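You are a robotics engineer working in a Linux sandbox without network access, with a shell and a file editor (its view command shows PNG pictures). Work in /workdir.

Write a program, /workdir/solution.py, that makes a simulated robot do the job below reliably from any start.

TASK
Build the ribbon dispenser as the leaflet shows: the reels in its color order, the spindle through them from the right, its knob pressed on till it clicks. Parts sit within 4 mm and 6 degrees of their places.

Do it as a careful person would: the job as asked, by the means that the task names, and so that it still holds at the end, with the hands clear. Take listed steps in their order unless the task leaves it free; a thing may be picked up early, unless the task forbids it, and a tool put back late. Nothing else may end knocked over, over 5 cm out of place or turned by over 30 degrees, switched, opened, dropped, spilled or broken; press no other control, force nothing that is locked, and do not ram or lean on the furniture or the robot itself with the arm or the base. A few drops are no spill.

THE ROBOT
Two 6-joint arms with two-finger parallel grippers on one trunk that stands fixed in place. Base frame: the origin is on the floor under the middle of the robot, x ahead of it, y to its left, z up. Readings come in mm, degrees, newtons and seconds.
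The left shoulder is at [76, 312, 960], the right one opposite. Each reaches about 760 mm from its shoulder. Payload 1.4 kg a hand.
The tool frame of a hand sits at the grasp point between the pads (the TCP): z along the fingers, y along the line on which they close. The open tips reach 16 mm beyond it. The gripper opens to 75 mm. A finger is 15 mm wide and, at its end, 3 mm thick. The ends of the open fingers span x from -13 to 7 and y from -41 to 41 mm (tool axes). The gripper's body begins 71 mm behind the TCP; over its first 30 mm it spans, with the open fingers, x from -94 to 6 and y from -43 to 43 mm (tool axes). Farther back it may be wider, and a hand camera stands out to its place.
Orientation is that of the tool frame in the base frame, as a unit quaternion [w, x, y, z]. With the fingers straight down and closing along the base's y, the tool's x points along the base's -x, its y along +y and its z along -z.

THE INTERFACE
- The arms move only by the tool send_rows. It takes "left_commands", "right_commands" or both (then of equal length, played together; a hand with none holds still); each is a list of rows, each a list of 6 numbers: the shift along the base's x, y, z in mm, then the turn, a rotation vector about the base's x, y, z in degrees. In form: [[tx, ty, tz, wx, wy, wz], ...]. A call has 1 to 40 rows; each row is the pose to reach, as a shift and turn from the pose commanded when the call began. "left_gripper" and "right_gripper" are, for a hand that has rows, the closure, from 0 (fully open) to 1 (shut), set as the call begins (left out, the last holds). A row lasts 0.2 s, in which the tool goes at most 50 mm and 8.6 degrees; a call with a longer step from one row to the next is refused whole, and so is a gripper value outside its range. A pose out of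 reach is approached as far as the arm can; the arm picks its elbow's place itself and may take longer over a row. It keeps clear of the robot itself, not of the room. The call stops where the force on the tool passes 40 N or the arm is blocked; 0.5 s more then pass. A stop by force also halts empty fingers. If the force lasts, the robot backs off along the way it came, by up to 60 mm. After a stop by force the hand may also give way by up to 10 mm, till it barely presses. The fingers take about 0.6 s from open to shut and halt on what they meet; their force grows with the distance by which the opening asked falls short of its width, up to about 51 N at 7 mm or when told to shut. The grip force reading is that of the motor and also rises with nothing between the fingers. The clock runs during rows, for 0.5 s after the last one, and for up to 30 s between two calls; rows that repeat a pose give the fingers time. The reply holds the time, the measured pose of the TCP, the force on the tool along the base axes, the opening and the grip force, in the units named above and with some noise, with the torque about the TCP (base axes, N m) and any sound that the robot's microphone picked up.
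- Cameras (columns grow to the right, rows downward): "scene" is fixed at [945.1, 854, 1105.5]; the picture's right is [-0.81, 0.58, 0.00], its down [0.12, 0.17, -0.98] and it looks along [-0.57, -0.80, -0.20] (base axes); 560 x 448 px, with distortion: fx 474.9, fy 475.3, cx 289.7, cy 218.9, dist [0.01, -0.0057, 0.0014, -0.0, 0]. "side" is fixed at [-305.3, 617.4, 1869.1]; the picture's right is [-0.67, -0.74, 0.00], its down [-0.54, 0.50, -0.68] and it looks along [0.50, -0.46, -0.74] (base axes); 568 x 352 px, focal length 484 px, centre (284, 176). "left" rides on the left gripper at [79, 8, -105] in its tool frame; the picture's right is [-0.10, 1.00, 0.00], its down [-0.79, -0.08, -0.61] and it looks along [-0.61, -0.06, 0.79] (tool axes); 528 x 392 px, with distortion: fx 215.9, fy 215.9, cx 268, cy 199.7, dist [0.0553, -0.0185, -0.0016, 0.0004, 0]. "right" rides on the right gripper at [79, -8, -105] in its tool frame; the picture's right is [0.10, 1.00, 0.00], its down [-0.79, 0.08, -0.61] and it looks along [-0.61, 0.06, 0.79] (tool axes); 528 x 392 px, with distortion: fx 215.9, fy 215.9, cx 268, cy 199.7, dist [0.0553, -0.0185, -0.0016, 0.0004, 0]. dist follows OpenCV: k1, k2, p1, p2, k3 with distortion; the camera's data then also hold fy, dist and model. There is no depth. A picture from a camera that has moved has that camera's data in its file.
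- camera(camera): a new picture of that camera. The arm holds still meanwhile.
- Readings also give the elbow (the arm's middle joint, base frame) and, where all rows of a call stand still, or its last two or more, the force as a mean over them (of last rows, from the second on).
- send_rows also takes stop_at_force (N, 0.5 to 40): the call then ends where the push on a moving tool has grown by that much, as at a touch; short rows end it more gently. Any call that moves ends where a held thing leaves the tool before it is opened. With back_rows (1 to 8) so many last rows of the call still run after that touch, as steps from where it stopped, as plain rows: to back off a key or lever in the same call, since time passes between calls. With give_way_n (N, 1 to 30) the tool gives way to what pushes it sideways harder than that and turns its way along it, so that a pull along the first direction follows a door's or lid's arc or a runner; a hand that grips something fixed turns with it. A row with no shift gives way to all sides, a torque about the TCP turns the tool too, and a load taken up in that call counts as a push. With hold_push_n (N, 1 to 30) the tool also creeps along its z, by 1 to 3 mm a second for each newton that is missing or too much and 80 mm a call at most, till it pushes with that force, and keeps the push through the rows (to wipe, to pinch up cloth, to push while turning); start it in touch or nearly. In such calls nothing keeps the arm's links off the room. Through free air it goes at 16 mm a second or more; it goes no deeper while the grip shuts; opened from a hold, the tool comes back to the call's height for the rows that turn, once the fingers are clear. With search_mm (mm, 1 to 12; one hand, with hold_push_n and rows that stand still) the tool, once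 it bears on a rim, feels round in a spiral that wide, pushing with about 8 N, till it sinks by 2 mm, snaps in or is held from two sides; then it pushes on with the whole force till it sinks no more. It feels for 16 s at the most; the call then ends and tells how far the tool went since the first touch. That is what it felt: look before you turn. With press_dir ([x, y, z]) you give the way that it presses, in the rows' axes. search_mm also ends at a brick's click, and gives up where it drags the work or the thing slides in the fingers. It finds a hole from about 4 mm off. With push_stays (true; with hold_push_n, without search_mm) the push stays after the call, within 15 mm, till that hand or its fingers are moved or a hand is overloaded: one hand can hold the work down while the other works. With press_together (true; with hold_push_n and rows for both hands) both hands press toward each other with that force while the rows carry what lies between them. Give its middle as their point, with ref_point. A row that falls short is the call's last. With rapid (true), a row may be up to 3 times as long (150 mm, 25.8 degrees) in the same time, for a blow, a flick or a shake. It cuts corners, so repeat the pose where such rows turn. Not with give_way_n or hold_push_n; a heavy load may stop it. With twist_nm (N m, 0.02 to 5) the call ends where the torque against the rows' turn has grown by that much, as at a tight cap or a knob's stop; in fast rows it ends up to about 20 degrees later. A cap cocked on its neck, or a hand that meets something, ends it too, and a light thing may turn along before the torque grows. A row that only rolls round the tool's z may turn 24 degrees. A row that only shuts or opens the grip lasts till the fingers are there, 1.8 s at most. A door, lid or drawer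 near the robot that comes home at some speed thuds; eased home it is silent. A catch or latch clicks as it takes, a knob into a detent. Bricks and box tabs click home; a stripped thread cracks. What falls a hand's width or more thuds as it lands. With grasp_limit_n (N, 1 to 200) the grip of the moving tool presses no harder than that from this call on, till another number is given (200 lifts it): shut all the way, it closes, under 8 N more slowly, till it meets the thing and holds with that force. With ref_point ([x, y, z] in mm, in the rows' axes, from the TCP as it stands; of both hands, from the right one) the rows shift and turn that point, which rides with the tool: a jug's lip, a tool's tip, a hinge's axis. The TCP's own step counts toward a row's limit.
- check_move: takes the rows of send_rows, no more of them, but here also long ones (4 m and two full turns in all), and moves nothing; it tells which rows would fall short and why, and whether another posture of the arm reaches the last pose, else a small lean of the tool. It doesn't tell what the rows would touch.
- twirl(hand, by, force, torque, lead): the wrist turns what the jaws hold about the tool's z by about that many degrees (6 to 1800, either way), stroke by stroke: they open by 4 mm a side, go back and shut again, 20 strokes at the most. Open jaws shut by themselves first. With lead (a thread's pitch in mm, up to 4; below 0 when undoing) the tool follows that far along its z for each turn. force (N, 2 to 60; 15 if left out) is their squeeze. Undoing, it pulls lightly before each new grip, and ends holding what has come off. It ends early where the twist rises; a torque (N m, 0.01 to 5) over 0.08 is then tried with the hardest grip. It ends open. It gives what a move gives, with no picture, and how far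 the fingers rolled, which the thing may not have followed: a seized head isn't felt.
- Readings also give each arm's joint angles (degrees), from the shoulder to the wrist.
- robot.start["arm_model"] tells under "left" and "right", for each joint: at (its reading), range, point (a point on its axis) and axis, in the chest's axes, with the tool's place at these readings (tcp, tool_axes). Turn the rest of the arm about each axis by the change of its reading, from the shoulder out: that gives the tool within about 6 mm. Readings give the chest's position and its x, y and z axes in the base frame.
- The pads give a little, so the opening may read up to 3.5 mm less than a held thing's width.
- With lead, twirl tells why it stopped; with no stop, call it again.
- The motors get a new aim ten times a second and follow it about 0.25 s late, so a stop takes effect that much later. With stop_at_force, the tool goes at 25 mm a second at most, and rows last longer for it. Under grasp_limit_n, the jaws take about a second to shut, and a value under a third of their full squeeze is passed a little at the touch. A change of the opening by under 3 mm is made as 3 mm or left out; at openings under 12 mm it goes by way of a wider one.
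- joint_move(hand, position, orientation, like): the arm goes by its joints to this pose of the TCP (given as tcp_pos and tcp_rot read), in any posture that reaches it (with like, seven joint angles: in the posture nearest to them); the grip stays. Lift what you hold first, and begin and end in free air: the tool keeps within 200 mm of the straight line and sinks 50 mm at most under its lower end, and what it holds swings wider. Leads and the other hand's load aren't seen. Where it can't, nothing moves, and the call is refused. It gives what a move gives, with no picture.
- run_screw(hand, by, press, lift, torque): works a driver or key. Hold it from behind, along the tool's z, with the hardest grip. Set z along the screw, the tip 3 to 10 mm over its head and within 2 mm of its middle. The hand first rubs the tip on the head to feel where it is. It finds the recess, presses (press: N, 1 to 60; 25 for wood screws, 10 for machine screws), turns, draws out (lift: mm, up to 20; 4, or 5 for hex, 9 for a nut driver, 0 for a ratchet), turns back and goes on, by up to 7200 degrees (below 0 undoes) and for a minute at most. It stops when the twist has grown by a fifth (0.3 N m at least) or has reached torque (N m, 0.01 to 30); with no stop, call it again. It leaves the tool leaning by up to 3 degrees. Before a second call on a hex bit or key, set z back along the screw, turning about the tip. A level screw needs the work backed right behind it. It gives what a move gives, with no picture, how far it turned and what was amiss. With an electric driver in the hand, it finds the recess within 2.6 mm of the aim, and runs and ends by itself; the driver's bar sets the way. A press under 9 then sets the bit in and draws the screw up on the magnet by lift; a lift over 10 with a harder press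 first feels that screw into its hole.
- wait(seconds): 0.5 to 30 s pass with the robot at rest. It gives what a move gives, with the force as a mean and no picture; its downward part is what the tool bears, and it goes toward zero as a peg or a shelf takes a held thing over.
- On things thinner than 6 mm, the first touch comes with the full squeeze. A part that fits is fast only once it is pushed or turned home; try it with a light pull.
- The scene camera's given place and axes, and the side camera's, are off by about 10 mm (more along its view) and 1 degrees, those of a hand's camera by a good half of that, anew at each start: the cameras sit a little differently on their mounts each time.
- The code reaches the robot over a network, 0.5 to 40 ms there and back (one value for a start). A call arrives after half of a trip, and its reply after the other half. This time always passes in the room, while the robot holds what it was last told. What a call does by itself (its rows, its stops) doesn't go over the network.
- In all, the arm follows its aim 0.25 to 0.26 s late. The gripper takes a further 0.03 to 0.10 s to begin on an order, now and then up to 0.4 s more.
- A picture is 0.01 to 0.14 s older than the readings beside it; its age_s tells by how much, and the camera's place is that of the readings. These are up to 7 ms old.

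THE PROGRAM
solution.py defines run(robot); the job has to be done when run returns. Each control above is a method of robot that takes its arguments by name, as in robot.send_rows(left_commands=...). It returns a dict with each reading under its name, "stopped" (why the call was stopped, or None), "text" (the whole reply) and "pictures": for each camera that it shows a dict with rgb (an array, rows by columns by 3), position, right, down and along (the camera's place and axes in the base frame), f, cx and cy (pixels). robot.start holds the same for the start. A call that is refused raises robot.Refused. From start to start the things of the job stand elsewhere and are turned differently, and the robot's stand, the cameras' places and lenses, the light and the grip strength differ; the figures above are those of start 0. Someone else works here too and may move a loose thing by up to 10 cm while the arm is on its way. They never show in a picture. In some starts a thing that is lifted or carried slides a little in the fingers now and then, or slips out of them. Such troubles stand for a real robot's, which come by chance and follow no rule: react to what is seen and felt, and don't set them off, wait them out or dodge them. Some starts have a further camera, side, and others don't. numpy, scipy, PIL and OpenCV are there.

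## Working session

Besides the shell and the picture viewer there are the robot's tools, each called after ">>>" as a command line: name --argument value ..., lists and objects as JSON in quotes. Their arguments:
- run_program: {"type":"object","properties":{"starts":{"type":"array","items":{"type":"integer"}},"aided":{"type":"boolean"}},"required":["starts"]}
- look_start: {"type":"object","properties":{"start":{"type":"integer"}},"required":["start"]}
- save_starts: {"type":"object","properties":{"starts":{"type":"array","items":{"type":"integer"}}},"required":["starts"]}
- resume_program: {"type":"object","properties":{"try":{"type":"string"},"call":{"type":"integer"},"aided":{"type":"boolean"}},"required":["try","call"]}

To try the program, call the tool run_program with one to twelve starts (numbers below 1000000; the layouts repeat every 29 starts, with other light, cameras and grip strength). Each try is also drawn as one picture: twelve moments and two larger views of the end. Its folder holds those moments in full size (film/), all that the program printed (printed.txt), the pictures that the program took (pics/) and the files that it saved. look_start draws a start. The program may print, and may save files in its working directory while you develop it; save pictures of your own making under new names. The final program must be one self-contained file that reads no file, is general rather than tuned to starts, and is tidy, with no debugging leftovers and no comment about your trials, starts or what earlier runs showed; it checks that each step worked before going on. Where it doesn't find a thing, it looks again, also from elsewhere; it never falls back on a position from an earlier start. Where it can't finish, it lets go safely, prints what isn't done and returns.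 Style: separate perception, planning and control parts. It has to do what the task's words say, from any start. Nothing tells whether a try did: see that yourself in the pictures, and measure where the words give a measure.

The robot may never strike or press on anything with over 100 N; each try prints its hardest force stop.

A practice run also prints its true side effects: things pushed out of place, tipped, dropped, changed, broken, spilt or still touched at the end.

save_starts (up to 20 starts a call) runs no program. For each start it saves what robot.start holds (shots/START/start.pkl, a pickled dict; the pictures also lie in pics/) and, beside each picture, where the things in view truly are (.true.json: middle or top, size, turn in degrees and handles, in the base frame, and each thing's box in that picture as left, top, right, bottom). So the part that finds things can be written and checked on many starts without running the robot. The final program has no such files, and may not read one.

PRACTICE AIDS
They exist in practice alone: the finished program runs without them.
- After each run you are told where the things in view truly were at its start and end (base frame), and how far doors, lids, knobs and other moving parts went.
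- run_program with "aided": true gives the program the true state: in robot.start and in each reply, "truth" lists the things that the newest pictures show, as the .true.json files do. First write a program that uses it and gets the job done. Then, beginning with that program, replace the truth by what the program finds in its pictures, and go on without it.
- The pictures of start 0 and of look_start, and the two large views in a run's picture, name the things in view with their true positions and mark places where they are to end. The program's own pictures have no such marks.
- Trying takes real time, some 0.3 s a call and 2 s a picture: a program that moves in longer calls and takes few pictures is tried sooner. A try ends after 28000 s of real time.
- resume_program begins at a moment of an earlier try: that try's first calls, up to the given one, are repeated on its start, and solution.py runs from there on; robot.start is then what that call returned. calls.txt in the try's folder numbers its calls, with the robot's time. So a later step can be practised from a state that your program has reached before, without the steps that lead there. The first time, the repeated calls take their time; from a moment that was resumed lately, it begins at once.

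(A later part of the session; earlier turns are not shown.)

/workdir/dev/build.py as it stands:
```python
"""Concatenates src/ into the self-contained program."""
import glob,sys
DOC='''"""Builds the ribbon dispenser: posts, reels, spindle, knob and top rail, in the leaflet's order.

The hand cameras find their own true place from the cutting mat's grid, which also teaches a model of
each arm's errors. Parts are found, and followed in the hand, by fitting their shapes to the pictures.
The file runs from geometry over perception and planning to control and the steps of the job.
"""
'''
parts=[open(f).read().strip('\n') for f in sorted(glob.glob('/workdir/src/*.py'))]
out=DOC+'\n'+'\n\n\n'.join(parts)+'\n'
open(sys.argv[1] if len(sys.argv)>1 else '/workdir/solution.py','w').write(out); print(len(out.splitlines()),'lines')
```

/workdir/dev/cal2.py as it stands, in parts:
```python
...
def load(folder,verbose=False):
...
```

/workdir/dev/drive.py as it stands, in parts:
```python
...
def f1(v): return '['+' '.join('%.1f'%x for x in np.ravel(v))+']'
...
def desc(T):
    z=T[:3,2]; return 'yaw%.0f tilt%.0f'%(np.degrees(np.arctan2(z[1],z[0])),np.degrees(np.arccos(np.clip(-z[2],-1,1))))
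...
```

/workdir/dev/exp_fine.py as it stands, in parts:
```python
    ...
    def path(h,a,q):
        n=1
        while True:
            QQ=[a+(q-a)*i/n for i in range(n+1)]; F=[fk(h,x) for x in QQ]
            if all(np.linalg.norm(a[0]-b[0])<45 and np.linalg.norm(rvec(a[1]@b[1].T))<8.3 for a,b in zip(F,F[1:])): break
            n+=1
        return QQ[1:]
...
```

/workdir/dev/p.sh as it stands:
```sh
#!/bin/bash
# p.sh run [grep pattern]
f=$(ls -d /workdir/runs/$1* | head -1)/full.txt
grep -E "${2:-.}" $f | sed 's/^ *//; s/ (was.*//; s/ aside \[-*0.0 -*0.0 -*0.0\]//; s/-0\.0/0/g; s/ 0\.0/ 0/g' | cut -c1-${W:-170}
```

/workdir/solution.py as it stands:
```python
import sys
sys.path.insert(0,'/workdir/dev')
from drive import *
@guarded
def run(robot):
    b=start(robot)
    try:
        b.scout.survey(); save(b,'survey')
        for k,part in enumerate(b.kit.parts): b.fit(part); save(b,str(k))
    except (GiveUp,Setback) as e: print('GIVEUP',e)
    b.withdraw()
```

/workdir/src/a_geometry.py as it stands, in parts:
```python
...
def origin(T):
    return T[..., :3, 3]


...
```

```bash
cd /workdir && cat src/h_planning.py src/i_transfer.py
```

```text
# ======================================================================================
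# Planning: keeping clear, routes, viewpoints, and how each part gets to its seat
# ======================================================================================

# A shape to keep clear of, with an extra margin for what is not known about it.
Obstacle = namedtuple("Obstacle", "shape pose margin")

BENCH = [Obstacle(Shape([(corners, "grey")], skin_step=400), np.eye(4), margin) for corners, margin in (
    (box([-160, 160], [-420, 420], [-60, 0]), 0), (box([-215, 900], [-900, 900], [-90, TABLE_TOP]), 0),
    (box([0, 500], [460, 900], [TABLE_TOP, 90]), 5), (box([230, 600], [-900, -480], [TABLE_TOP, 15]), 0))] + [Obstacle(LEAFLET, np.eye(4), 3)]
TRUNK = Shape([(box([-200, 140], [-400, 400], [780, 860]), "grey")]
              + [(lathe((35, 860), (35, 1000), count=8) + [60, 300 * side, 0], "grey") for side in (1, -1)], skin_step=200)
FAR = 30.0


def aimed(place, yaw=0, tilt=0, roll=0):
    """A tool pose with the fingers down, tilted away from the robot, swung round by yaw and rolled about the fingers."""
    return shifted(turn(EZ, yaw) @ turn(EY, -tilt) @ turn(EZ, roll) @ turn(EY, 180), place)


def backed(tool, distance):
    return tool @ pose(-distance * EZ)


def hand_bodies(tool, opening):
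    """The shapes of a hand; what lies farther from the fingertips is less sure to be where it is meant to be."""
    return [Obstacle(shape, T, 0 if shape in FINGERS.values() else 6) for shape, T in hand_shapes(tool, opening)]


def arm_bodies(arm, q, opening, load=None, as_read=False):
    """The shapes of an arm at one set of joint angles or at many, with a part in its hand.

    as_read places them as the robot's own guard against its other arm does: by the readings, in its base frame.
    """
    frames = chain(arm.side, q) if as_read else arm.model.frames(q)
    tool = frames[..., 6, :, :]
    links = [Obstacle(WRIST_LINK, frames[..., 3, :, :], 6), Obstacle(FOREARM_LINK, frames[..., 2, :, :], 6)]
    return hand_bodies(tool, opening) + links + ([Obstacle(load.shape, tool @ load.in_hand, 0)] if load else [])


def clearance(bodies, obstacles):
    """For bodies that each have a stack of poses: how far they keep from the obstacles at each, up to about FAR."""
    count = len(bodies[0].pose)
    gaps = np.full(count, FAR)
    middles = np.array([apply(body.pose, [body.shape.middle])[:, 0] for body in bodies])
    reach = np.array([body.shape.radius + body.margin for body in bodies])[:, None]
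    for shape, T, margin in obstacles if count else ():
        back = inverse(T)
        least = shape.distance(apply(back, middles), 400.0) - reach - margin
        for k in np.flatnonzero((least < gaps).any(1)):
            rows = np.flatnonzero((least[k] < gaps) & (gaps > -4))
            if len(rows):
                margins = margin + bodies[k].margin
                distances = shape.distance(apply(back @ bodies[k].pose[rows], bodies[k].shape.cloud), FAR + margins)
                gaps[rows] = np.minimum(gaps[rows], distances.min(1) - margins)
    return gaps


def shortfall(value, least, wanted):
    """A cost that is nothing from the wanted value up, grows below it, and is endless under the least."""
    return np.where(value < least, np.inf, 3 * np.clip((wanted - value) / (wanted - least), 0, 1) ** 2)


class Planner:
    """Plans moves for the rig's arms among the things of the kit."""

    def __init__(self, rig, kit):
        self.rig, self.kit = rig, kit
        self.random = np.random.default_rng(0)

    def obstacles(self, arm, *without):
        """What an arm has to keep clear of, but for the other arm and some parts. Seated reels give a little."""
        parts = [part for part in [self.kit.base] + self.kit.parts if part.lies is not None and not part.holder and part not in without]
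        return ([Obstacle(part.shape, part.lies, -3 if part.seated and part in self.kit.reels else 0) for part in parts]
                + [Obstacle(shape, np.eye(4), 0) for shape in FIXTURES] + BENCH + [Obstacle(TRUNK, arm.model.stand, 14)])

    def other_arm(self, arm, margin=6, later=(), as_read=False):
        """The other arm's shapes as it stands, and at joint angles that it will have later."""
        other = self.rig.other(arm)
        return [body._replace(margin=body.margin + margin) for q in [other.q, *later]
                for body in arm_bodies(other, q, other.opening, None if as_read else other.load, as_read)]

    def gauge(self, arm, margin=6, later=()):
        """A function that gives the arm's clearance from everything for a stack of joint angles."""
        obstacles, guarded = self.obstacles(arm) + self.other_arm(arm, margin, later), self.other_arm(arm, margin, later, True)
        near = origin(chain(-arm.side, self.rig.other(arm).q)[6])

        def gaps(q):
            result = clearance(arm_bodies(arm, q, arm.opening, arm.load), obstacles)
            rows = (norm(origin(chain(arm.side, q)[:, 6]) - near) > 90) & (result > -4)
            result[rows] = np.minimum(result[rows], clearance(arm_bodies(arm, q[rows], arm.opening, as_read=True), guarded))
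            return result
        return gaps

    def rest(self, arm):
        """Joint angles at which an arm is out of the way."""
        return joints_for(arm.side, aimed([300, 380 * arm.side, 1020], 0, 15))[0]

    def _leg_is_clear(self, arm, start, end, gaps, ends):
        """Whether a straight line in joint space keeps clear; near the route's ends it needs no more room than they have."""
        tools = chain(arm.side, np.linspace(start, end, 5))[:, 6]
        count = int(max(norm(np.diff(origin(tools), axis=0)).sum() / 14, abs(end - start).max() / 4)) + 2
        q = np.linspace(start, end, count)
        places = origin(arm.model.frames(q)[:, 6])
        return (gaps(q) >= np.min([np.minimum(gap - 1 + 0.1 * norm(places - place), 16) for place, gap in ends], 0)).all()

    def route(self, arm, goal):
        """Corners in joint space of a clear way to the goal, or None."""
        gaps, both = self.gauge(arm), np.array([arm.q, goal])
        tools = arm.model.frames(both)[:, 6]
        ends = list(zip(origin(tools), gaps(both)))
        if ends[1][1] < -2:
            return None

        def beside(k):
            poses = np.array([shifted(backed(tools[k], back), up * EZ) for back, up in ((0, 40), (40, 20), (0, 90), (60, 80), (30, 160))])
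            return [[]] + [[q] for q in arm.model.joints_for(poses)[arm.model.room(poses) > 2]]

        middles = both.mean(0) + self.random.normal(size=(25, 6)) * [20, 20, 20, 30, 25, 40]
        middles = [[q] for q in np.vstack([self.rest(arm), middles]) if joint_room(q) > 5]
        ways = [first + middle + last + [goal] for first in beside(0) for last in beside(1) for middle in [[]] + middles]
        ways.sort(key=lambda way: abs(np.diff([arm.q] + way, axis=0) * [3, 3, 3, 1, 1, 0.5]).max(1).sum() + 15 * len(way))
        known, refused = {}, 0
        for way in ways:
            legs = [(a.tobytes() + b.tobytes(), a, b) for a, b in zip([arm.q] + way, way)]
            if all(known.get(key, True) for key, _, _ in legs) and len(known) < 250 and refused < 5:
                for key, a, b in legs:
                    if key not in known:
                        known[key] = self._leg_is_clear(arm, a, b, gaps, ends)
                    if not known[key]:
                        break
                else:
                    if arm.may_swing(way):
                        return way
                    refused += 1
        return None

    def viewpoints(self, arm, points, hiding, beside=(), downward=40, later=()):
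        """Joint angles, best first, from which an arm's camera sees these points near and from another side than the eyes beside."""
        middle = points.mean(0)
        size = norm(points - middle).max()
        azimuth, height, distance = np.radians(np.mgrid[0:360:15, 15:80:12, 0:3].reshape(3, -1))
        distance = max(185, 2.2 * size) + np.degrees(distance) * 55
        outward = np.c_[np.cos(azimuth) * np.cos(height), np.sin(azimuth) * np.cos(height), np.sin(height)]
        eyes = middle + outward * distance[:, None]
        offs = np.array([turn(EZ, roll) @ turn(EY, aside) @ turn(EX, -off) for roll in (0, -35, 35) for aside in (0, -18, 18) for off in (17, 26)])
        tools = pose(eyes, frame(-outward, EZ))[:, None] @ offs @ inverse(arm.model.mount)
        room = arm.model.room(tools)
        cost = shortfall(room, 4, 12) / 6 + np.log(distance / 185)[:, None] * 2 + ((np.degrees(height) - downward) / 35)[:, None] ** 2
        cost += np.linspace(0, 0.2, len(offs))
        gaps = self.gauge(arm, 20, later)
        for shape, T, margin in self.obstacles(arm) + self.other_arm(arm, 20, later):
            cost[shape.distance(apply(inverse(T), eyes), 100.0) < 45 + margin] = np.inf
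        for k in np.flatnonzero(np.isfinite(cost).any(1)):
            hidden = np.zeros(len(points), bool)
            for shape, T in hiding:
                hidden |= shape.hides(apply(inverse(T), eyes[k]), apply(inverse(T), points), 2)
            alike = max([1 - np.sin(np.radians(angle_between(outward[k], eye - middle))) for eye in beside], default=0)
            cost[k] += 4 * hidden.mean() + 2.5 * alike + 0.1 * np.argsort(np.argsort(cost[k]))
        order = np.argsort(cost, axis=None)[:min(np.isfinite(cost).sum(), 2400)]
        for first in range(0, len(order), 60):
            q = arm.model.joints_for(tools.reshape(-1, 4, 4)[order[first:first + 60]])
            yield from q[gaps(q) > 14]
# An arm with one of its grasps on a part, and what it costs to come by it or to finish with it.
Hold = namedtuple("Hold", "arm grasp cost")

STAND_OFF = 45.0
LIFT = 30.0
STROKE = 60.0


def open_width(grasp, spare=22):
    return min(grasp.width + spare, 75)


def lowest_point(tools, opening):
    return np.min([apply(T, shape.corners)[..., 2].min(1) - margin for shape, T, margin in hand_bodies(tools, opening)], 0)


class Transfer:
    """Chooses how a part gets to its seat: with one grasp, or changed from hand to hand or by way of the mat."""

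    def __init__(self, planner, part):
        self.planner, self.part, self.kind, self.kit = planner, part, part.kind, planner.kit
        self.arms = planner.rig.arms
        self.obstacles = {arm: planner.obstacles(arm, part) for arm in self.arms}
        self.grasps = [grasp._replace(tool=alike @ grasp.tool) for grasp in self.kind.grasps for alike in self.kind.symmetries]

    def _strain(self, arm, ways, openings, wanted=6.0, keep=None):
        """What it costs an arm to pass through each row of tool poses, for nearness to its joints' ends and to things."""
        cost = shortfall(arm.model.room(ways).min(1), 1.5, 11) + shortfall(origin(ways[:, 0] @ arm.model.mount)[:, 2], 10, 60)
        rows = np.argsort(cost)[:min(np.isfinite(cost).sum(), keep or len(cost))]
        cost[np.setdiff1d(np.arange(len(cost)), rows)] = np.inf
        for step in range(ways.shape[1]):
            rows = rows[np.isfinite(cost[rows])]
            bodies = arm_bodies(arm, arm.model.joints_for(ways[rows, step]), openings[rows])
            cost[rows] += shortfall(clearance(bodies, self.obstacles[arm]), 0.5, wanted) / (1 + step)
        return cost

    def _take_cost(self, arm, tools, grasps):
        ways = np.stack([tools, backed(tools, STAND_OFF), shifted(tools, self.way_out())], 1)
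        return self._strain(arm, ways, np.array([open_width(grasp) for grasp in grasps]))

    def way_out(self):
        """The shift that frees the part from where it lies: back along its way in if it is on that, else up."""
        way_in = self.kit.way_in(self.part)
        if self.kit.guided(self.part) and way_in[2] > -0.5:
            return -way_in * (self.kind.entry - self.kit.progress(self.part)[0] + 15)
        return LIFT * EZ

    def seat_way(self, tools):
        """For poses of the tool with the part at home: those, and the poses on the way in and after letting go."""
        way_in = self.kit.way_in(self.part)
        return np.stack([tools, shifted(tools, -way_in * (self.kind.entry + self.kind.lead)), shifted(tools, -way_in * self.kind.entry / 2),
                         backed(tools, 30)], -3)

    def _seat_cost(self, arm, tools, grasps):
        return self._strain(arm, self.seat_way(tools), np.array([grasp.width + 4 for grasp in grasps]))

    def _holds(self, T, cost_of, grasps):
        """Each arm's best holds on the part at a pose, one for each grasp whatever the part's symmetry."""
        holds, count = [], len(self.kind.symmetries)
        grasps = [grasp._replace(tool=alike @ grasp.tool) for grasp in grasps for alike in self.kind.symmetries]
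        for arm in self.arms:
            costs = cost_of(arm, T @ np.array([grasp.tool for grasp in grasps]), grasps) + [grasp.cost for grasp in grasps]
            best = costs.reshape(-1, count).argmin(1) + np.arange(0, len(grasps), count)
            holds += [Hold(arm, grasps[k], costs[k]) for k in best if np.isfinite(costs[k])]
        return holds

    def _alike(self, holds):
        """The best of the holds that only the part's symmetry tells apart."""
        best = {}
        for hold in sorted(holds, key=lambda hold: hold.cost):
            best.setdefault((hold.arm, self._family(hold.grasp)), hold)
        return list(best.values())

    def _family(self, grasp):
        return min(tuple(np.round(T[:3].ravel(), 1) + 0.0) for T in self.kind.symmetries @ grasp.tool)

    def _spread(self, holds):
        return [hold._replace(grasp=hold.grasp._replace(tool=T)) for hold in holds for T in self.kind.symmetries @ hold.grasp.tool]

    def seat_for(self, arm, grasp):
        """The best pose of the tool with the part at home, and its cost."""
        tools = self.kit.home(self.part) @ self.kind.symmetries @ grasp.tool
        costs = self._seat_cost(arm, tools, [grasp] * len(tools))
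        return tools[np.argmin(costs)], costs.min()

    def hold_in_seat(self, arm):
        """The best grasp for one arm on the part where it lies, without taking it away."""
        tools = self.part.lies @ np.array([grasp.tool for grasp in self.grasps])
        costs = self._strain(arm, np.stack([tools, backed(tools, STAND_OFF)], 1), np.array([open_width(grasp) for grasp in self.grasps]))
        costs += [grasp.cost for grasp in self.grasps] + 2 * (1 - tools[:, :3, 2] @ self.part.lies[:3, 2])
        if not np.isfinite(costs).any():
            raise Setback(f"the {self.part.name} can't be held in its seat")
        return self.grasps[np.argmin(costs)]

    def _air_stations(self, count=1500):
        """Poses of the part at which it may change hands, low over the mat, and their costs."""
        random = self.planner.random
        places = apply(self.arms[0].model.stand, random.uniform([340, -130, 749 + 95], [470, 130, 749 + 200], (count, 3)))
        places[:, 0] = np.clip(places[:, 0], -100, 20)
        poses = pose(places, Rotation.random(count, rng=random).as_matrix())
        return poses, places[:, 2] / 200 + 6 * (self.kind is KNOB_KIND)

    def _mat_stations(self, rests):
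        """Poses in which the part may be laid on a free piece of the mat, and their costs."""
        places = np.mgrid[-100:101:40, -320:321:40, 0:1].reshape(3, -1).T
        poses = (shifted(turn(EZ, np.arange(0, 360, 20.0))[:, None], places).reshape(-1, 1, 4, 4) @ rests).reshape(-1, 4, 4)
        poses = poses[(abs(apply(poses, self.kind.shape.corners[::5])[..., :2]) < MAT_HALF - 15).all((1, 2))]
        poses = poses[self.planner.random.permutation(len(poses))[:1500]]
        bench = {id(obstacle) for obstacle in BENCH}
        gaps = clearance([Obstacle(self.kind.shape, poses, 0)], [o for o in self.obstacles[self.arms[0]] if id(o) not in bench])
        may_roll = self.kind.round & (abs(poses[:, 2, 2]) < 0.5)
        return poses[gaps > 15], (shortfall(gaps, 15, FAR) / 3 + 2.5 + 3 * may_roll)[gaps > 15]

    def spot_aside(self):
        """Where the held part can be let go of on the mat, or as near over it as the fingers allow."""
        arm, (stations, costs) = self.part.holder, self._mat_stations(self.kind.rests)
        tools = stations @ inverse(self.part.in_hand)
        raised = np.maximum(2 - lowest_point(tools, arm.opening + 16), 0)
        tools = shifted(tools, np.outer(raised, EZ))
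        ways = np.stack([tools, backed(tools, STAND_OFF), shifted(tools, LIFT * EZ)], 1)
        costs = costs + raised / 2 + shortfall(arm.model.room(ways).min(1), 5, 16)
        rows = np.argsort(costs)[:40]
        costs = costs[rows] + self._strain(arm, ways[rows], np.full(len(rows), arm.opening + 16))
        if not np.isfinite(costs).any():
            raise Setback(f"no place is found to lay the {self.part.name} down")
        return tools[rows[np.argmin(costs)]] @ self.part.in_hand

    def _reach(self, holds, stations, air):
        """What each hold costs at each station as far as the joints and the mat tell."""
        table = np.zeros((len(holds), len(stations)))
        for k, hold in enumerate(holds):
            tools = stations @ hold.grasp.tool
            table[k] = shortfall(hold.arm.model.room(tools), 5, 16)
            lowest = lowest_point(tools, hold.grasp.width + 10)
            table[k] += shortfall(lowest, 15, 35) if air else shortfall(lowest, 0.5, 4)
            table[k] += np.maximum((tools @ hold.arm.model.mount)[:, 2, 2] + 0.6, 0) * 2
        return table

    def _hands_apart(self, giver, takers):
        """What it costs to have one hand on the part while each of some others comes for it, or the first draws back."""
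        tools = np.array([taker.grasp.tool for taker in takers])
        openings = np.array([open_width(taker.grasp) for taker in takers])
        held = hand_bodies(giver.grasp.tool, giver.grasp.width) + hand_bodies(backed(giver.grasp.tool, 10), open_width(giver.grasp, 14))[:2]
        gaps = clearance(hand_bodies(tools, openings), held)
        near = gaps > 0
        gaps[near] = np.minimum(gaps[near], clearance(hand_bodies(tools[near], np.array([t.grasp.width for t in takers])[near])[:2], held))
        return shortfall(gaps, 3, 18)

    def _station_cost(self, giver, taker, station, air):
        """The full cost of one change of hold."""
        give, take = station @ giver.grasp.tool, station @ taker.grasp.tool
        raised = give if air else shifted(give, LIFT * EZ)
        cost = self._strain(giver.arm, np.array([[give, backed(give, STAND_OFF), raised]]), np.array([open_width(giver.grasp, 14)]), 20 if air else 6)
        raised = take if air else shifted(take, LIFT * EZ)
        cost += self._strain(taker.arm, np.array([[take, backed(take, STAND_OFF), raised]]), np.array([open_width(taker.grasp)]), 20 if air else 6)
        if air and np.isfinite(cost[0]):
            standing = arm_bodies(giver.arm, giver.arm.model.joints_for(give), giver.grasp.width)
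            coming = arm_bodies(taker.arm, taker.arm.model.joints_for(np.array([take, backed(take, STAND_OFF)])), open_width(taker.grasp))
            cost += shortfall(clearance(coming[2:], standing[2:]).min(), 12, FAR)
            cost += shortfall(clearance([Obstacle(self.kind.shape, station[None], 0)], self.obstacles[giver.arm]), 15, FAR)
        return cost[0]

    def _changes(self, givers, takers):
        """The cheapest changes of hold at first sight, as (cost, giver, taker, station, in the air)."""
        options, rests = [], self.kind.rests[:1] if self.part in self.kit.reels else self.kind.rests
        for air, (stations, costs) in ((True, self._air_stations()), (False, self._mat_stations(rests))):
            give = self._reach(givers, stations, air)
            usable = np.isfinite(give).any(0)
            stations, costs, give = stations[usable], costs[usable], give[:, usable]
            take = self._reach(takers, stations, air) + np.array([taker.cost for taker in takers])[:, None]
            for giver, row in zip(givers, give):
                total = giver.cost + row + costs + take
                if air:
                    rows = [k for k, taker in enumerate(takers) if taker.arm is not giver.arm and np.isfinite(total[k]).any()]
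                    apart_cost = np.full(len(takers), np.inf)
                    apart_cost[rows] = self._hands_apart(giver, [takers[k] for k in rows]) if rows else 0
                    total += apart_cost[:, None]
                for k, s in zip(*np.unravel_index(np.argsort(total, axis=None)[:12], total.shape)):
                    if np.isfinite(total[k, s]):
                        options.append((total[k, s], total[k, s] - row[s] - take[k, s] + takers[k].cost, giver, takers[k], stations[s], air))
        return sorted(options, key=lambda option: option[0])

    def _best_change(self, givers, takers):
        best = (np.inf,)
        for k, (rough, fixed, giver, taker, station, air) in enumerate(self._changes(givers, takers)[:60] if givers and takers else ()):
            if rough < best[0] or k < 8:
                best = min(best, (max(rough, fixed + self._station_cost(giver, taker, station, air)), giver, taker, station, air), key=lambda b: b[0])
        return best

    def plan(self, changes=0):
        """The next hold and what follows it: (hold, None) to go straight to the seat, or (hold, (taker, station, in the air))."""
        part = self.part
        if part.holder:
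            starts = [Hold(part.holder, part.grasp._replace(tool=inverse(part.in_hand)), 0)]
        else:
            starts = self._alike(self._holds(part.lies, self._take_cost, self.kind.grasps))
        if not starts:
            raise OutOfReach(f"the {part.name} can't be taken where it lies")
        finals = self._alike(self._holds(self.kit.home(part), self._seat_cost, [grasp for grasp in self.kind.grasps if grasp.final]))
        if part is self.kit.knob:
            finals = [hold for hold in finals if hold.arm.side > 0]
        seat_costs = {(hold.arm, self._family(hold.grasp)): hold.cost - hold.grasp.cost for hold in finals}
        if part.holder:
            allowed = part.grasp.final and any(hold.arm is part.holder for hold in finals)
            direct = [(self.seat_for(*starts[0][:2])[1] if allowed else np.inf, starts[0])]
        else:
            direct = [(hold.cost + seat_costs.get((hold.arm, self._family(hold.grasp)), np.inf), hold) for hold in starts]
        cost, hold = min(direct, key=lambda option: option[0])
        if cost < 4.5 + 5 * changes:
            return hold, None, cost
        starts = sorted(starts, key=lambda hold: hold.cost)[:16]
        finals = sorted(finals, key=lambda hold: hold.cost)[:20]
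        change = self._best_change(starts, self._spread(finals))
        if np.isfinite(cost) and cost < change[0] + 2:
            return hold, None, cost
        if not np.isfinite(change[0]):
            change = self._best_change(starts, self._spread(self._between(finals)))
        if not np.isfinite(change[0]):
            raise OutOfReach(f"no way is found for the {part.name}")
        return change[1], change[2:], change[0]

    def _strokes(self):
        """Places beside the part from which a level push moves it into free room: (place, direction, cost)."""
        shape, T = self.kind.shape, self.part.lies
        points, normals, cloud = apply(T, shape.skin), shape.normal @ T[:3, :3].T, apply(T, shape.cloud)
        for k in self.planner.random.permutation(np.flatnonzero(abs(normals[:, 2]) < 0.5))[:120]:
            way, beside = -unit(normals[k] * [1, 1, 0]), (cloud - points[k]) * [1, 1, 0]
            top, across = cloud[norm(beside) < 9, 2].max(), np.cross(beside, way)[:, 2]
            swept = cloud[abs(across) < 22] + np.outer(np.linspace(0.1, 1, 8) * STROKE, way)[:, None]
            if top > 6.5 and min(across.max(), -across.min()) > 10 and all(other.distance(apply(inverse(at), swept)).min() > -2.5 for other, at in self.kit.things(self.part)):
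                yield np.r_[points[k, :2], np.clip(top - 9, 3.5, 10)], way, max(11.5 - top, 0) / 2

    def raking(self):
        """An arm, and the tool's poses at both ends of a stroke in which its shut fingertips draw the part nearer."""
        best, strokes = (np.inf,), list(self._strokes())
        for arm in self.arms if strokes else ():
            shoulder, ways, costs = apply(arm.model.stand, [60, 300 * arm.side, 960]), [], []
            for place, way, cost in strokes:
                outward = unit((place - shoulder) * [1, 1, 0])
                yaw, tilt, roll, gap = np.array(list(itertools.product((-20, 0, 20), (0, 20, 32, 40, 46, 52), range(-90, 91, 30), (9, 16, 24)))).T
                tools = aimed(0 * EZ, yaw + np.degrees(np.arctan2(outward[1], outward[0])), tilt, roll)
                tips = apply(tools, box([-4, 6], [-3, 3], [16]))
                tools = shifted(tools, place - np.outer(gap, way) - np.c_[tips.mean(1)[:, :2], tips[..., 2].min(1)])
                ways.append(np.stack([tools, shifted(tools, np.outer(gap + STROKE, way)), shifted(tools, LIFT * EZ)], 1))
                leverage = abs(np.cross(place - origin(self.part.lies), way)[2])
                costs.append(cost + 6 * (way @ outward) + tilt / 25 + gap / 20 - leverage / 40 + shortfall(arm.model.room(ways[-1]).min(1), 1.5, 11))
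            ways, costs = np.concatenate(ways), np.concatenate(costs)
            for rows in np.array_split(np.argsort(costs)[:min(np.isfinite(costs).sum(), 6000)], 12):
                if len(rows) and costs[rows[0]] < best[0]:
                    gaps = clearance(hand_bodies(ways[rows, 0], np.zeros(len(rows))), [Obstacle(self.kind.shape, self.part.lies, 0)])
                    total = costs[rows] + shortfall(gaps, 1.5, 4) + self._strain(arm, ways[rows], np.zeros(len(rows)), 3)
                    best = min(best, (total.min(), arm, *ways[rows[np.argmin(total)], :2]), key=lambda option: option[0])
        if not np.isfinite(best[0]):
            raise Setback(f"the {self.part.name} can't be reached")
        return best[1:]

    def _between(self, finals):
        """Holds from which one more change leads to a final one."""
        picks = self.planner.random.permutation(len(self.kind.grasps))[:40]
        holds = [Hold(arm, self.kind.grasps[k], self.kind.grasps[k].cost) for arm in self.arms for k in picks]
        best = {}
        for rough, _, giver, *_ in self._changes(holds, self._spread(finals[:8])):
            best.setdefault(id(giver), giver._replace(cost=rough))
        return list(best.values())[:max(4, 100 // len(self.kind.symmetries))]
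```

```bash
cd /workdir && cat src/m_control.py; python3 dev/build.py view/built.py; dev/p.sh 034_start8 | awk '/saved 8/{f=1} f' | grep -v "stops so far" | head -50
```

```text
# ======================================================================================
# Control: the joints are soft and stick, so commands lead them and readings close the loop.
# ======================================================================================


class Setback(Exception):
    """A step did not go as meant; looking again and planning anew may mend it."""


class OutOfReach(Setback):
    """No grasp leads on from where a part is."""


class GiveUp(Exception):
    """The job can't be finished."""


def eased(start, end, count):
    share = (1 - np.cos(np.arange(1, count + 1) / count * np.pi)) / 2
    return start + np.outer(share, end - start)


class Arm:
    """One arm: its readings, where it truly is, and the commands that take it along a path of joint angles."""

    STIFFNESS = np.array([1.4, 1.4, 1.4, 0.17, 0.17, 0.17])
    FRICTION = np.array([0.48, 0.5, 1.0, 1.42, 1.08, 0.9])
    FRICTION_UNDER_LOAD = np.array([0, 0.135, 0.03, 0, 0, 0])
    SAG = np.array([0, -0.15, -0.15, 0, 0, 0])
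    SCATTER = np.array([0.15, 0.15, 0.25, 0.22, 0.18, 0.18])

    def __init__(self, rig, name, reply):
        self.rig, self.name, self.side = rig, name, SIDES[name]
        self.model = ArmModel(self.side)
        self.q, self.way = read_joints(name, reply), np.zeros(6)
        self.command = self.q
        self.lag = np.zeros((2, 6))
        self.load = None
        self.read(reply)

    def read(self, reply):
        q = read_joints(self.name, reply)
        self.way = np.clip(self.way + (q - self.q) / 0.17, -1, 1)
        self.q, self.opening = q, reply[self.name + "_opening"]

    def tool(self):
        return self.model.frames(self.q, self.way)[6]

    def jacobian(self, point):
        """How a point of the board frame that rides with the tool shifts and turns for a degree of each joint."""
        return twist(*joint_lines(self.side, self.model.frames(self.q, self.way)), point).T

    def bend(self, force, point):
        """By how much the command must lead the joints for the tool to push with this force at this point."""
        return np.degrees(self.jacobian(point)[:3].T @ force) / 1000 / self.STIFFNESS

    def resting(self, q):
        """The command under which joints at q feel no pull either way."""
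        return q + self.SAG + self.lag.mean(0)

    def leading(self, q, way):
        """The command under which joints that move this way come to q."""
        band = self.FRICTION + self.FRICTION_UNDER_LOAD * abs(weight_torques(self.side, q))
        return self.resting(q) + way * (band + (self.lag[1] - self.lag[0]) / 2)

    def _ways(self, path):
        steps = np.diff(np.vstack([self.q, path]), axis=0)
        return np.sign(steps) * np.clip(abs(steps) / 0.02, 0, 1)

    def follow(self, path, free=True):
        """Goes along joint angles, one a row. In free air it learns from how far the joints end off."""
        path, start, way = np.array(path), self.q, self._ways(path)
        commands = list(self.leading(path, way))
        self.rig.send({self: commands + 2 * commands[-1:] + [self.resting(path[-1])]})
        if free:
            short = np.clip(path[-1] - self.q, -0.6, 0.6)
            stuck = abs(self.q - start) < 0.04
            short = np.where(stuck, way[-1] * 0.4, short)
            self.lag += 0.3 * short * [way[-1] <= -1, way[-1] >= 1]
            self.lag = np.clip(self.lag, -1, 1)

    def _through(self, corners):
        """Joint angles along straight lines in joint space from corner to corner."""
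        path = []
        for start, end in zip([self.q] + corners[:-1], corners):
            tools = chain(self.side, np.linspace(start, end, 5))[:, 6]
            length = norm(np.diff(origin(tools), axis=0)).sum()
            path += list(eased(start, end, int(max(length / 20, abs(end - start).max() / 4)) + 3))

    def swing(self, corners):
        self.follow(self._through(corners))

    def may_swing(self, corners):
        """Whether the robot's guard lets the arm go this way past its other arm."""
        path = self._through(corners)
        rows = self.rows(self.leading(path, self._ways(path))[::-1][::len(path) // 40 + 1][::-1])
        for before, row in zip(rows, rows[1:]):
            row[3:] = min(row[3:], row[3:] - 360 * unit(row[3:]), key=lambda turned: norm(turned - before[3:]))
        try:
            return "other arm" not in self.rig.robot.check_move(**{self.name + "_commands": rows.tolist()})["text"]
        except self.rig.robot.Refused:
            return True

    def straight(self, start, target, step):
        """Joint angles along a straight line of the tool."""
        way = difference(target, start)
        tools = nudged(start, eased(0 * way, way, int(max(norm(way[:3]) / step, norm(way[3:]) * 2.5 / step)) + 2))
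        if self.model.room(tools).min() < min(0.5, self.model.room(start) - 0.3):
            raise Setback(f"the {self.name} arm can't follow a line")
        return self.model.joints_for(tools, self.way)

    def line(self, target, step=7.0, free=True):
        self.follow(self.straight(self.tool(), target, step), free)

    def _misses(self, target, points, metric):
        """The scaled misses of points that ride with the tool, and how each joint changes them."""
        tool = self.tool()
        here = apply(tool, points)
        miss = np.c_[apply(target, points) - here, np.tile(difference(target, tool)[3:], (len(here), 1))]
        scale = metric / np.sqrt(len(here))
        return (miss @ scale.T).ravel(), np.vstack([scale @ self.jacobian(point) for point in here])

    def miss(self, target, points, metric):
        return norm(self._misses(target, points, metric)[0])

    def inch(self, target, points, metric, free=True):
        """One small step toward a pose, by those few joints whose scatter is worth their help.

        points ride with the tool, and metric scales their misses and the turn so that 1 is good enough.
        Gives False, and stays, where the tool is there.
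        """
        miss, J = self._misses(target, points, metric)
        if norm(miss) < 1:
            return False
        best = (np.inf, None)
        for chosen in np.array(list(itertools.product((0, 1), repeat=6)))[1:]:
            step = np.linalg.solve((J * chosen).T @ (J * chosen) + 0.02 * np.eye(6), (J * chosen).T @ miss)
            left = norm(miss - J @ step) ** 2 + 0.5 * ((J * chosen * self.SCATTER) ** 2).sum()
            best = min(best, (left, step), key=lambda option: option[0])
        self.follow([self.q + best[1]], free)
        return True

    def settle(self, target, points, metric, tries=6):
        """Inches till the tool is at the pose; tells whether it got there. If not, it may be touching, and has learnt nothing."""
        lag = self.lag.copy()
        if all(self.inch(target, points, metric) for _ in range(tries)):
            self.lag = lag
            return False
        return True

    def stroke_for(self, point, direction):
        """The one joint that takes a point most nearly this way: its degrees for each mm gained, and the point's shift for that."""
        J = self.jacobian(point)
        gain = direction @ J[:3]
        k = np.argmax(abs(gain) / norm(J[:3].T) - 0.3 / np.maximum(abs(gain), 1e-3))
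        return np.eye(6)[k] / gain[k], J[:3, k] / gain[k]

    def relax(self):
        self.rig.send({self: [self.resting(self.q)] * 2})

    def grip(self, opening, force=200):
        self.rig.send({self: [self.command] * 3}, **{self.name + "_gripper": 1 - min(opening, 75) / 75, "grasp_limit_n": force})

    def jump(self, q):
        """A move by the robot's own joint planner, after which the command is known whatever it was."""
        tool = chain(self.side, q)[6]
        reply = self.rig.robot.joint_move(hand=self.name, position=origin(tool).tolist(), like=np.insert(q, 2, 0).tolist(),
                                          orientation=np.roll(Rotation.from_matrix(tool[:3, :3]).as_quat(), 1).tolist())
        self.command = q
        self.rig.read(reply)

    def rows(self, commands):
        return difference(chain(self.side, commands)[:, 6], chain(self.side, self.command)[6])


def tolerances(axes, shifts, turns):
    """A metric for Arm.inch: the misses that are good enough along and about these axes."""
    return np.kron(np.eye(2), axes[:3, :3].T) / np.r_[shifts, turns][:, None]


class Rig:
    """The robot's two arms and its calls."""

    def __init__(self, robot):
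        self.robot = robot
        self.arms = [Arm(self, name, robot.start) for name in SIDES]
        self.clicked = False

    def other(self, arm):
        return self.arms[arm is self.arms[0]]

    def read(self, reply):
        for arm in self.arms:
            arm.read(reply)
        self.clicked |= any("heard" in line and ("snap" in line or "click" in line) for line in reply["text"].splitlines())

    def send(self, commands, **options):
        """Plays joint commands, equally many for each arm named, in rows short enough to be taken."""
        paths = {arm: np.vstack([arm.command, path]) for arm, path in commands.items()}
        steps = [difference(tools[1:], tools[:-1]) for tools in (chain(arm.side, path)[:, 6] for arm, path in paths.items())]
        counts = np.max([np.maximum(norm(step[:, :3]) / 44, norm(step[:, 3:]) / 7.6) for step in steps], 0).astype(int) + 1
        paths = {arm: np.vstack([np.linspace(a, b, count + 1)[1:] for a, b, count in zip(path, path[1:], counts)])
                 for arm, path in paths.items()}
        for first in range(0, counts.sum(), 40):
            rows = {arm.name + "_commands": arm.rows(path[first:first + 40]).tolist() for arm, path in paths.items()}
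            reply = self.robot.send_rows(**rows, **options)
            self.read(reply)
            for arm, path in paths.items():
                arm.command = path[first:first + 40][-1]
            if reply["stopped"] or "out of reach" in reply["text"]:
                self._regain(paths)
                raise Setback(f"a move ended early ({reply['stopped'] or 'out of reach'})")

    def _regain(self, arms):
        for arm in arms:
            try:
                arm.jump(arm.q)
            except self.robot.Refused:
                arm.command = arm.q

    def sight(self, arm):
        return Sight(arm.q, arm.way, Picture(self.robot.camera(camera=arm.name)["pictures"][arm.name]))
2410 lines
== saved 8 call 502 t 932 real 706
[527] top rail moved [19.7 2.5 0 0 0 175.1]
[543] top rail moved [24.2 1.2 0 0 0 2.5]
[559] top rail moved [23.8 2.4 0 0 0 2.9]
[574] top rail moved [21.2 3.5 0 0 0 2.7]
[590] top rail moved [22.5 4.7 0 0 0 -176.5]
[606] top rail moved [27.6 6.9 0 0 0 -180.0]
top rail: the top rail comes no nearer its seat
[625] top rail moved [23.1 6.1 0 0 0 2.9]
[642] top rail moved [26.8 8.1 0 0 0 -0.1]
[658] top rail moved [26.8 7.9 0 0 0 -0.1]
[676] top rail moved [26.9 7.9 0 0 0 -0.2]
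[694] top rail moved [22.9 21.4 0 0 0 -0.1]
[699] top rail moved [-1.4 4.2 0 0 0 0.2]
[711] top rail moved [32.2 -9.9 0 0 0 -0.1]
top rail: the top rail comes no nearer its seat
[731] top rail moved [26.8 8.0 0 0 0 179.8]
[745] top rail moved [24.4 6.7 0 0 0 179.9]
[761] top rail moved [26.8 7.9 0 0 0 -0.1]
[777] top rail moved [29.3 -0.6 0 0 0 -0.1]
[782] top rail moved [-2.5 8.5 0 0 0 0.2]
[795] top rail moved [26.8 8.0 0 0 0 -0.2]
[811] top rail moved [26.7 8.0 0 0 0 -0.1]
top rail: the top rail comes no nearer its seat
[831] top rail moved [26.9 8.0 0 0 0 -0.2]
[849] top rail moved [20.6 28.5 0 0 0 179.9]
[865] top rail moved [32.6 -10.9 0 0 0 179.9]
[882] top rail moved [26.7 8.0 0 0 0 179.9]
[897] top rail moved [24.4 6.8 0 0 0 180.0]
[912] top rail moved [26.6 8.1 0 0 0 0]
top rail: the top rail comes no nearer its seat
[932] top rail moved [26.7 8.0 0 0 0 179.9]
[947] top rail moved [24.2 6.8 0 0 0 179.9]
[965] top rail moved [26.7 8.0 0 0 0 0]
[981] top rail moved [26.7 8.1 0 0 0 -0.1]
[996] top rail moved [26.6 8.0 0 0 0 0]
[1014] top rail moved [26.7 8.0 0 0 0 0]
top rail: the top rail comes no nearer its seat
[1034] top rail moved [26.7 8.1 0 0 0 -0.1]
[1051] top rail moved [26.7 8.0 0 0 0 -0.1]
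[1068] top rail moved [26.7 8.0 0 0 0 179.8]
[1085] top rail moved [24.4 6.7 0 0 0 -180.0]
[1103] top rail moved [26.6 8.1 0 0 0 -0.1]
[1118] top rail moved [26.8 8.1 0 0 0 -0.1]
top rail: the top rail comes no nearer its seat
[1137] top rail moved [26.7 8.1 0 0 0 -0.2]
[1152] top rail moved [26.7 8.1 0 0 0 -0.1]
[1168] top rail moved [26.8 8.0 0 0 0 179.9]
[1184] top rail moved [24.3 6.8 0 0 0 179.9]
[1199] top rail moved [20.6 28.3 0 0 0 179.9]
```

```bash
cd /workdir && cat dev/see.py dev/rk.py dev/off.py dev/film.py; python3 - <<'E'
import sys; sys.path.insert(0,'dev')
from drive import *
L=pickle.load(open('runs/034_start8/log.pkl','rb'))
for e in L:
    if 500<e['n']<660: print(e['n'],e['arm'],e['located'],f1(origin(e['tool'])),desc(e['tool']),f1(origin(e['parts']['top rail'])),'%.0f'%np.degrees(np.arctan2(e['parts']['top rail'][1,1],e['parts']['top rail'][0,1])))
E
```

```text
"""usage: see.py run part r call call ... : crops round a part with the fitted outlines"""
from drive import *
from crop import crop
KIT=Kit(); BY={p.name:p for p in [KIT.base]+KIT.parts}
def folder(run): return sorted(glob.glob(f'/workdir/runs/{run}*'))[0]
def entries(run): return {e['n']:e for e in pickle.load(open(folder(run)+'/log.pkl','rb'))}
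def picture(e):
    R=e['read']; K=e['K']; p=Picture(dict(rgb=e['rgb'],position=R[:3,3],right=R[:3,0],down=R[:3,1],along=R[:3,2],f=K[0,0],fy=K[1,1],cx=K[0,2],cy=K[1,2],dist=e['dist']))
    p.pose,p.located,p.spread=e['pose'],e['located'],e['spread']; p.hands=[(SHAPES[k],T) for k,T in e['hands']]; return p
def name_of(s): return [n for n in BY if n.startswith(s)][0]
if __name__=='__main__':
    E=entries(sys.argv[1]); names=[name_of(s) for s in sys.argv[2].split(',')]; r=float(sys.argv[3]); ims=[]; size=int(os.environ.get('S',300))
    for n in sys.argv[4:]:
        e=E[int(n)]; p=picture(e); T=e['parts'][names[0]]
        items=[(BY[k].shape,e['parts'][k]) for k in names if e['parts'][k] is not None]*(not os.environ.get('RAW'))+(p.hands[:2] if os.environ.get('F') else [])
        at=apply(T,eval(os.environ.get('AT','[0,0,0]')))
        ims.append(lab(crop(p,at,r,size,items) if r else overlay(p,items,1),n))
    mont(ims,int(os.environ.get('C',4)),'/workdir/view/a.png')
from why import *
for s in map(int,sys.argv[1:]):
    rig,kit,pl,part=setup(s,'top'); t0=time.time()
    for it in range(4):
        tr=Transfer(pl,part)
        try:
            hold,ch,cost=tr.plan(); print(s,'  plan',hold.arm.name,desc(part.lies@hold.grasp.tool),bool(ch),'%.1f'%cost); break
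        except OutOfReach: pass
        try: arm,a,b=tr.raking()
        except Setback as e: print(s,e); break
        tip=apply(a,[0,0,16]); u=unit(origin(b)-origin(a)); q=arm.model.joints_for(a)
        print(s,arm.name,'tip',tip.round(),'in rail',apply(inverse(part.lies),tip).round(),'dir',u.round(2),desc(a),'q',q.round(),'%.0fs'%(time.time()-t0))
        T=part.lies; c=apply(inverse(T),tip); c=np.clip(c,[-15,-100,0],[15,100,0])
        for k in range(12):
            r=(apply(T,c)-origin(T))*[1,1,0]; m=np.cross(r,u)[2]; f=5/(1+m*m/3400); T=nudged(T,np.r_[u*f,0,0,np.degrees(m/3400*f)])
        part.lies=pose([*origin(T)[:2],max(6,T[2,3])],frame(EZ,T[:3,1]))
from see import *
class NoRobot:
    def __init__(s): s.start=pickle.load(open('/workdir/shots/0/start.pkl','rb')); s.n=0
def offline(run,name,n=None):
    b=Builder(NoRobot()); restore(b,folder(run)+f'/state_{name}.pkl')
    if n:
        E=entries(run)
        for k in sorted(E):
            if k<=n:
                a=[a for a in b.rig.arms if a.name==E[k]['arm']][0]; a.q,a.way,a.opening=E[k]['q'],E[k]['way'],E[k]['opening']
        for p in [b.kit.base]+b.kit.parts: p.lies=E[n]['parts'][p.name]
    return b
def hold(b,part,arm): part.in_hand=inverse(arm.tool())@part.lies; part.holder=arm; arm.load=part
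import sys,glob
from PIL import Image
f=sorted(glob.glob(f'/workdir/runs/{sys.argv[1]}*'))[0]; fs=sorted(glob.glob(f+'/film/*.png')); fs=[fs[int(k)] for k in sys.argv[2:]]
print([x.split('/')[-1] for x in fs])
ims=[Image.open(x).crop((130,60,520,360)) for x in fs]; w,h=ims[0].size; C=min(len(ims),3)
o=Image.new('RGB',(w*C,h*((len(ims)+C-1)//C)))
for k,i in enumerate(ims): o.paste(i,(w*(k%C),h*(k//C)))
o.save('/workdir/view/a.png')
501 left True [7.8 130.9 87.3] yaw-50 tilt55 [151.4 -152.0 6.0] 97
502 right True [15.4 -147.9 64.1] yaw61 tilt82 [151.4 -152.0 6.0] 97
507 right True [140.5 -156.1 140.8] yaw13 tilt44 [151.9 -151.8 6.0] 97
511 right True [144.6 -120.8 124.9] yaw-16 tilt40 [151.9 -151.8 6.0] 97
515 right True [186.3 -201.9 44.7] yaw-0 tilt46 [151.8 -151.4 6.0] 97
523 right True [83.4 -146.6 124.4] yaw31 tilt30 [143.7 -152.3 6.0] -88
527 right True [118.1 -101.2 116.1] yaw-39 tilt49 [143.7 -152.3 6.0] -88
532 right True [173.8 -210.8 48.5] yaw20 tilt40 [143.8 -152.5 6.0] -88
539 right True [80.4 -148.6 120.9] yaw16 tilt30 [139.9 -152.3 6.0] -85
543 right True [119.4 -136.8 120.4] yaw-31 tilt40 [139.9 -152.3 6.0] -85
548 right True [173.1 -207.0 48.2] yaw19 tilt40 [139.9 -152.3 6.0] -85
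555 right True [77.5 -149.9 124.4] yaw16 tilt30 [135.8 -152.1 6.0] -82
559 right True [115.4 -137.4 120.2] yaw-31 tilt40 [135.8 -152.1 6.0] -82
564 right True [163.9 -205.2 48.0] yaw-0 tilt40 [135.9 -152.0 6.0] -82
570 right True [76.7 -150.1 126.3] yaw16 tilt30 [132.0 -151.9 6.0] -80
574 right True [114.9 -137.8 121.8] yaw-31 tilt40 [132.0 -151.9 6.0] -80
579 right True [171.3 -202.1 51.8] yaw19 tilt41 [131.9 -152.0 6.0] -80
586 right True [70.9 -151.5 124.2] yaw16 tilt30 [126.8 -152.3 6.0] 104
590 right True [109.7 -138.1 121.4] yaw-31 tilt40 [126.8 -152.3 6.0] 104
595 right True [174.5 -228.6 51.8] yaw-3 tilt52 [126.6 -152.5 6.0] 104
602 right True [62.9 -175.2 103.3] yaw31 tilt24 [127.0 -152.4 6.0] -76
606 right True [99.0 -128.0 121.8] yaw-31 tilt40 [127.0 -152.4 6.0] -76
615 right True [168.4 -192.2 51.8] yaw21 tilt41 [127.1 -152.4 6.0] -76
621 right True [113.6 -189.8 126.3] yaw32 tilt40 [123.0 -153.0 6.0] -73
625 right True [104.8 -138.8 121.3] yaw-31 tilt40 [123.0 -153.0 6.0] -73
630 right True [166.1 -190.7 50.5] yaw21 tilt40 [123.1 -153.0 6.0] -73
638 right True [73.9 -196.4 106.4] yaw45 tilt25 [123.1 -153.0 6.0] -74
642 right True [98.9 -142.5 114.9] yaw-31 tilt39 [123.1 -153.0 6.0] -74
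647 right True [164.9 -190.4 49.9] yaw21 tilt40 [123.1 -153.1 6.0] -73
654 right True [73.0 -195.9 105.0] yaw46 tilt24 [123.0 -153.1 6.0] -73
658 right True [100.3 -143.0 116.0] yaw-31 tilt40 [123.0 -153.1 6.0] -73
```

```bash
cd /workdir && cat src/b_kinematics.py | sed -n 20,76p; grep -n "def room" -A6 src/f_calibration.py; S=330 C=3 python3 dev/see.py 034_start8 top 150 507 543 642
```

```text
    frames = [np.eye(4)]
    for k, axis in enumerate(joint_axes(side)):
        frames.append(frames[-1] @ shifted(turn(axis, angles[..., k]), offsets[k]))
    return np.stack(frames[1:] + [frames[-1] @ WRIST_TO_TOOL], -3)


def joint_lines(side, frames):
    """A point on each joint's axis, and its direction."""
    return origin(frames[..., :6, :, :]), (frames[..., :6, :3, :3] @ joint_axes(side)[:, :, None])[..., 0]


def joints_for(side, tool):
    """The joint angles for tool poses, and by how many degrees they stay within the arm's range and reach."""
    wrist = tool @ inverse(WRIST_TO_TOOL)
    place = origin(wrist) - [60, 300 * side, 960]
    swing = np.degrees(np.arctan2(place[..., 1], place[..., 0]))
    R = turn(EZ, -swing) @ wrist
    pitch = np.arctan2(R[..., 0, 2], R[..., 2, 2])
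    lean = -np.degrees(np.arcsin(np.clip(R[..., 1, 2], -1, 1)))
    R = turn(EX, -lean) @ turn(EY, -np.degrees(pitch)) @ R
    roll = np.degrees(np.arctan2(R[..., 1, 0], R[..., 0, 0]))
    out, up = norm(place[..., :2]) - 20 + WRIST * np.sin(pitch), place[..., 2] + WRIST * np.cos(pitch)
    forearm = norm(FOREARM)
    cosine = (out ** 2 + up ** 2 - UPPER_ARM ** 2 - forearm ** 2) / (2 * UPPER_ARM * forearm)
    bend = np.arccos(np.clip(cosine, -1, 1))
    shoulder = np.degrees(np.arctan2(out, up) - np.arctan2(forearm * np.sin(bend), UPPER_ARM + forearm * np.cos(bend)))
    elbow = np.degrees(bend + np.arctan2(FOREARM[2], FOREARM[0]))
    q = np.stack([-side * swing, shoulder, elbow, np.degrees(pitch) + 180 - shoulder - elbow, 90 + side * lean, side * roll], -1)
    return q, joint_room(q) - 100 * np.maximum(abs(cosine) - 1, 0)


def joint_room(q):
    """Degrees to the nearest end of a joint's range; a nearly straight elbow counts as one."""
    return np.minimum(np.minimum(q - JOINT_RANGE[0], JOINT_RANGE[1] - q).min(-1), (q[..., 2] - 26) / 2)


def weight_torques(side, q):
    """What the arm's own weight puts on each joint, in N m."""
    frames = chain(side, q)
    points, axes = joint_lines(side, frames)
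    torques = np.zeros(np.shape(q))
    for link, (mass, middle) in enumerate(LINK_MASSES, 1):
        lever = apply(frames[..., link, :, :], [middle]) - points
        torques += (np.cross(lever, [0, 0, -9.81e-3 * mass]) * axes).sum(-1) * (np.arange(6) <= link)
    return torques


def read_joints(name, reply):
    """The joint angles of a reply, sharpened by its reading of the tool's pose."""
    q = np.delete(np.array(reply[name + "_joint angles"], float), 2)
    frames = chain(SIDES[name], q)
    read = pose(reply[name + "_tcp_pos"], Rotation.from_quat(np.roll(reply[name + "_tcp_rot"], -1)).as_matrix())
    weights = np.repeat([10.0, 20.0], 3)
    J = twist(*joint_lines(SIDES[name], frames), origin(frames[6])).T * weights[:, None]
    return q + np.linalg.solve(J.T @ J + 625 * np.eye(6), J.T @ (weights * difference(read, frames[6])))


51:    def room(self, tool):
52-        """By how many degrees the joints stay within their range at these poses, both truly and as they read."""
53-        true, room = joints_for(self.side, inverse(self.stand) @ tool)
54-        return np.minimum(room, joint_room(true - self._joint_error(np.array([0, 20, 110, 0, 90, 0.0]), 0)))
55-
56-    def _jacobian(self, q, way):
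57-        frames = self.stand @ chain(self.side, q + self._joint_error(q, way))
```

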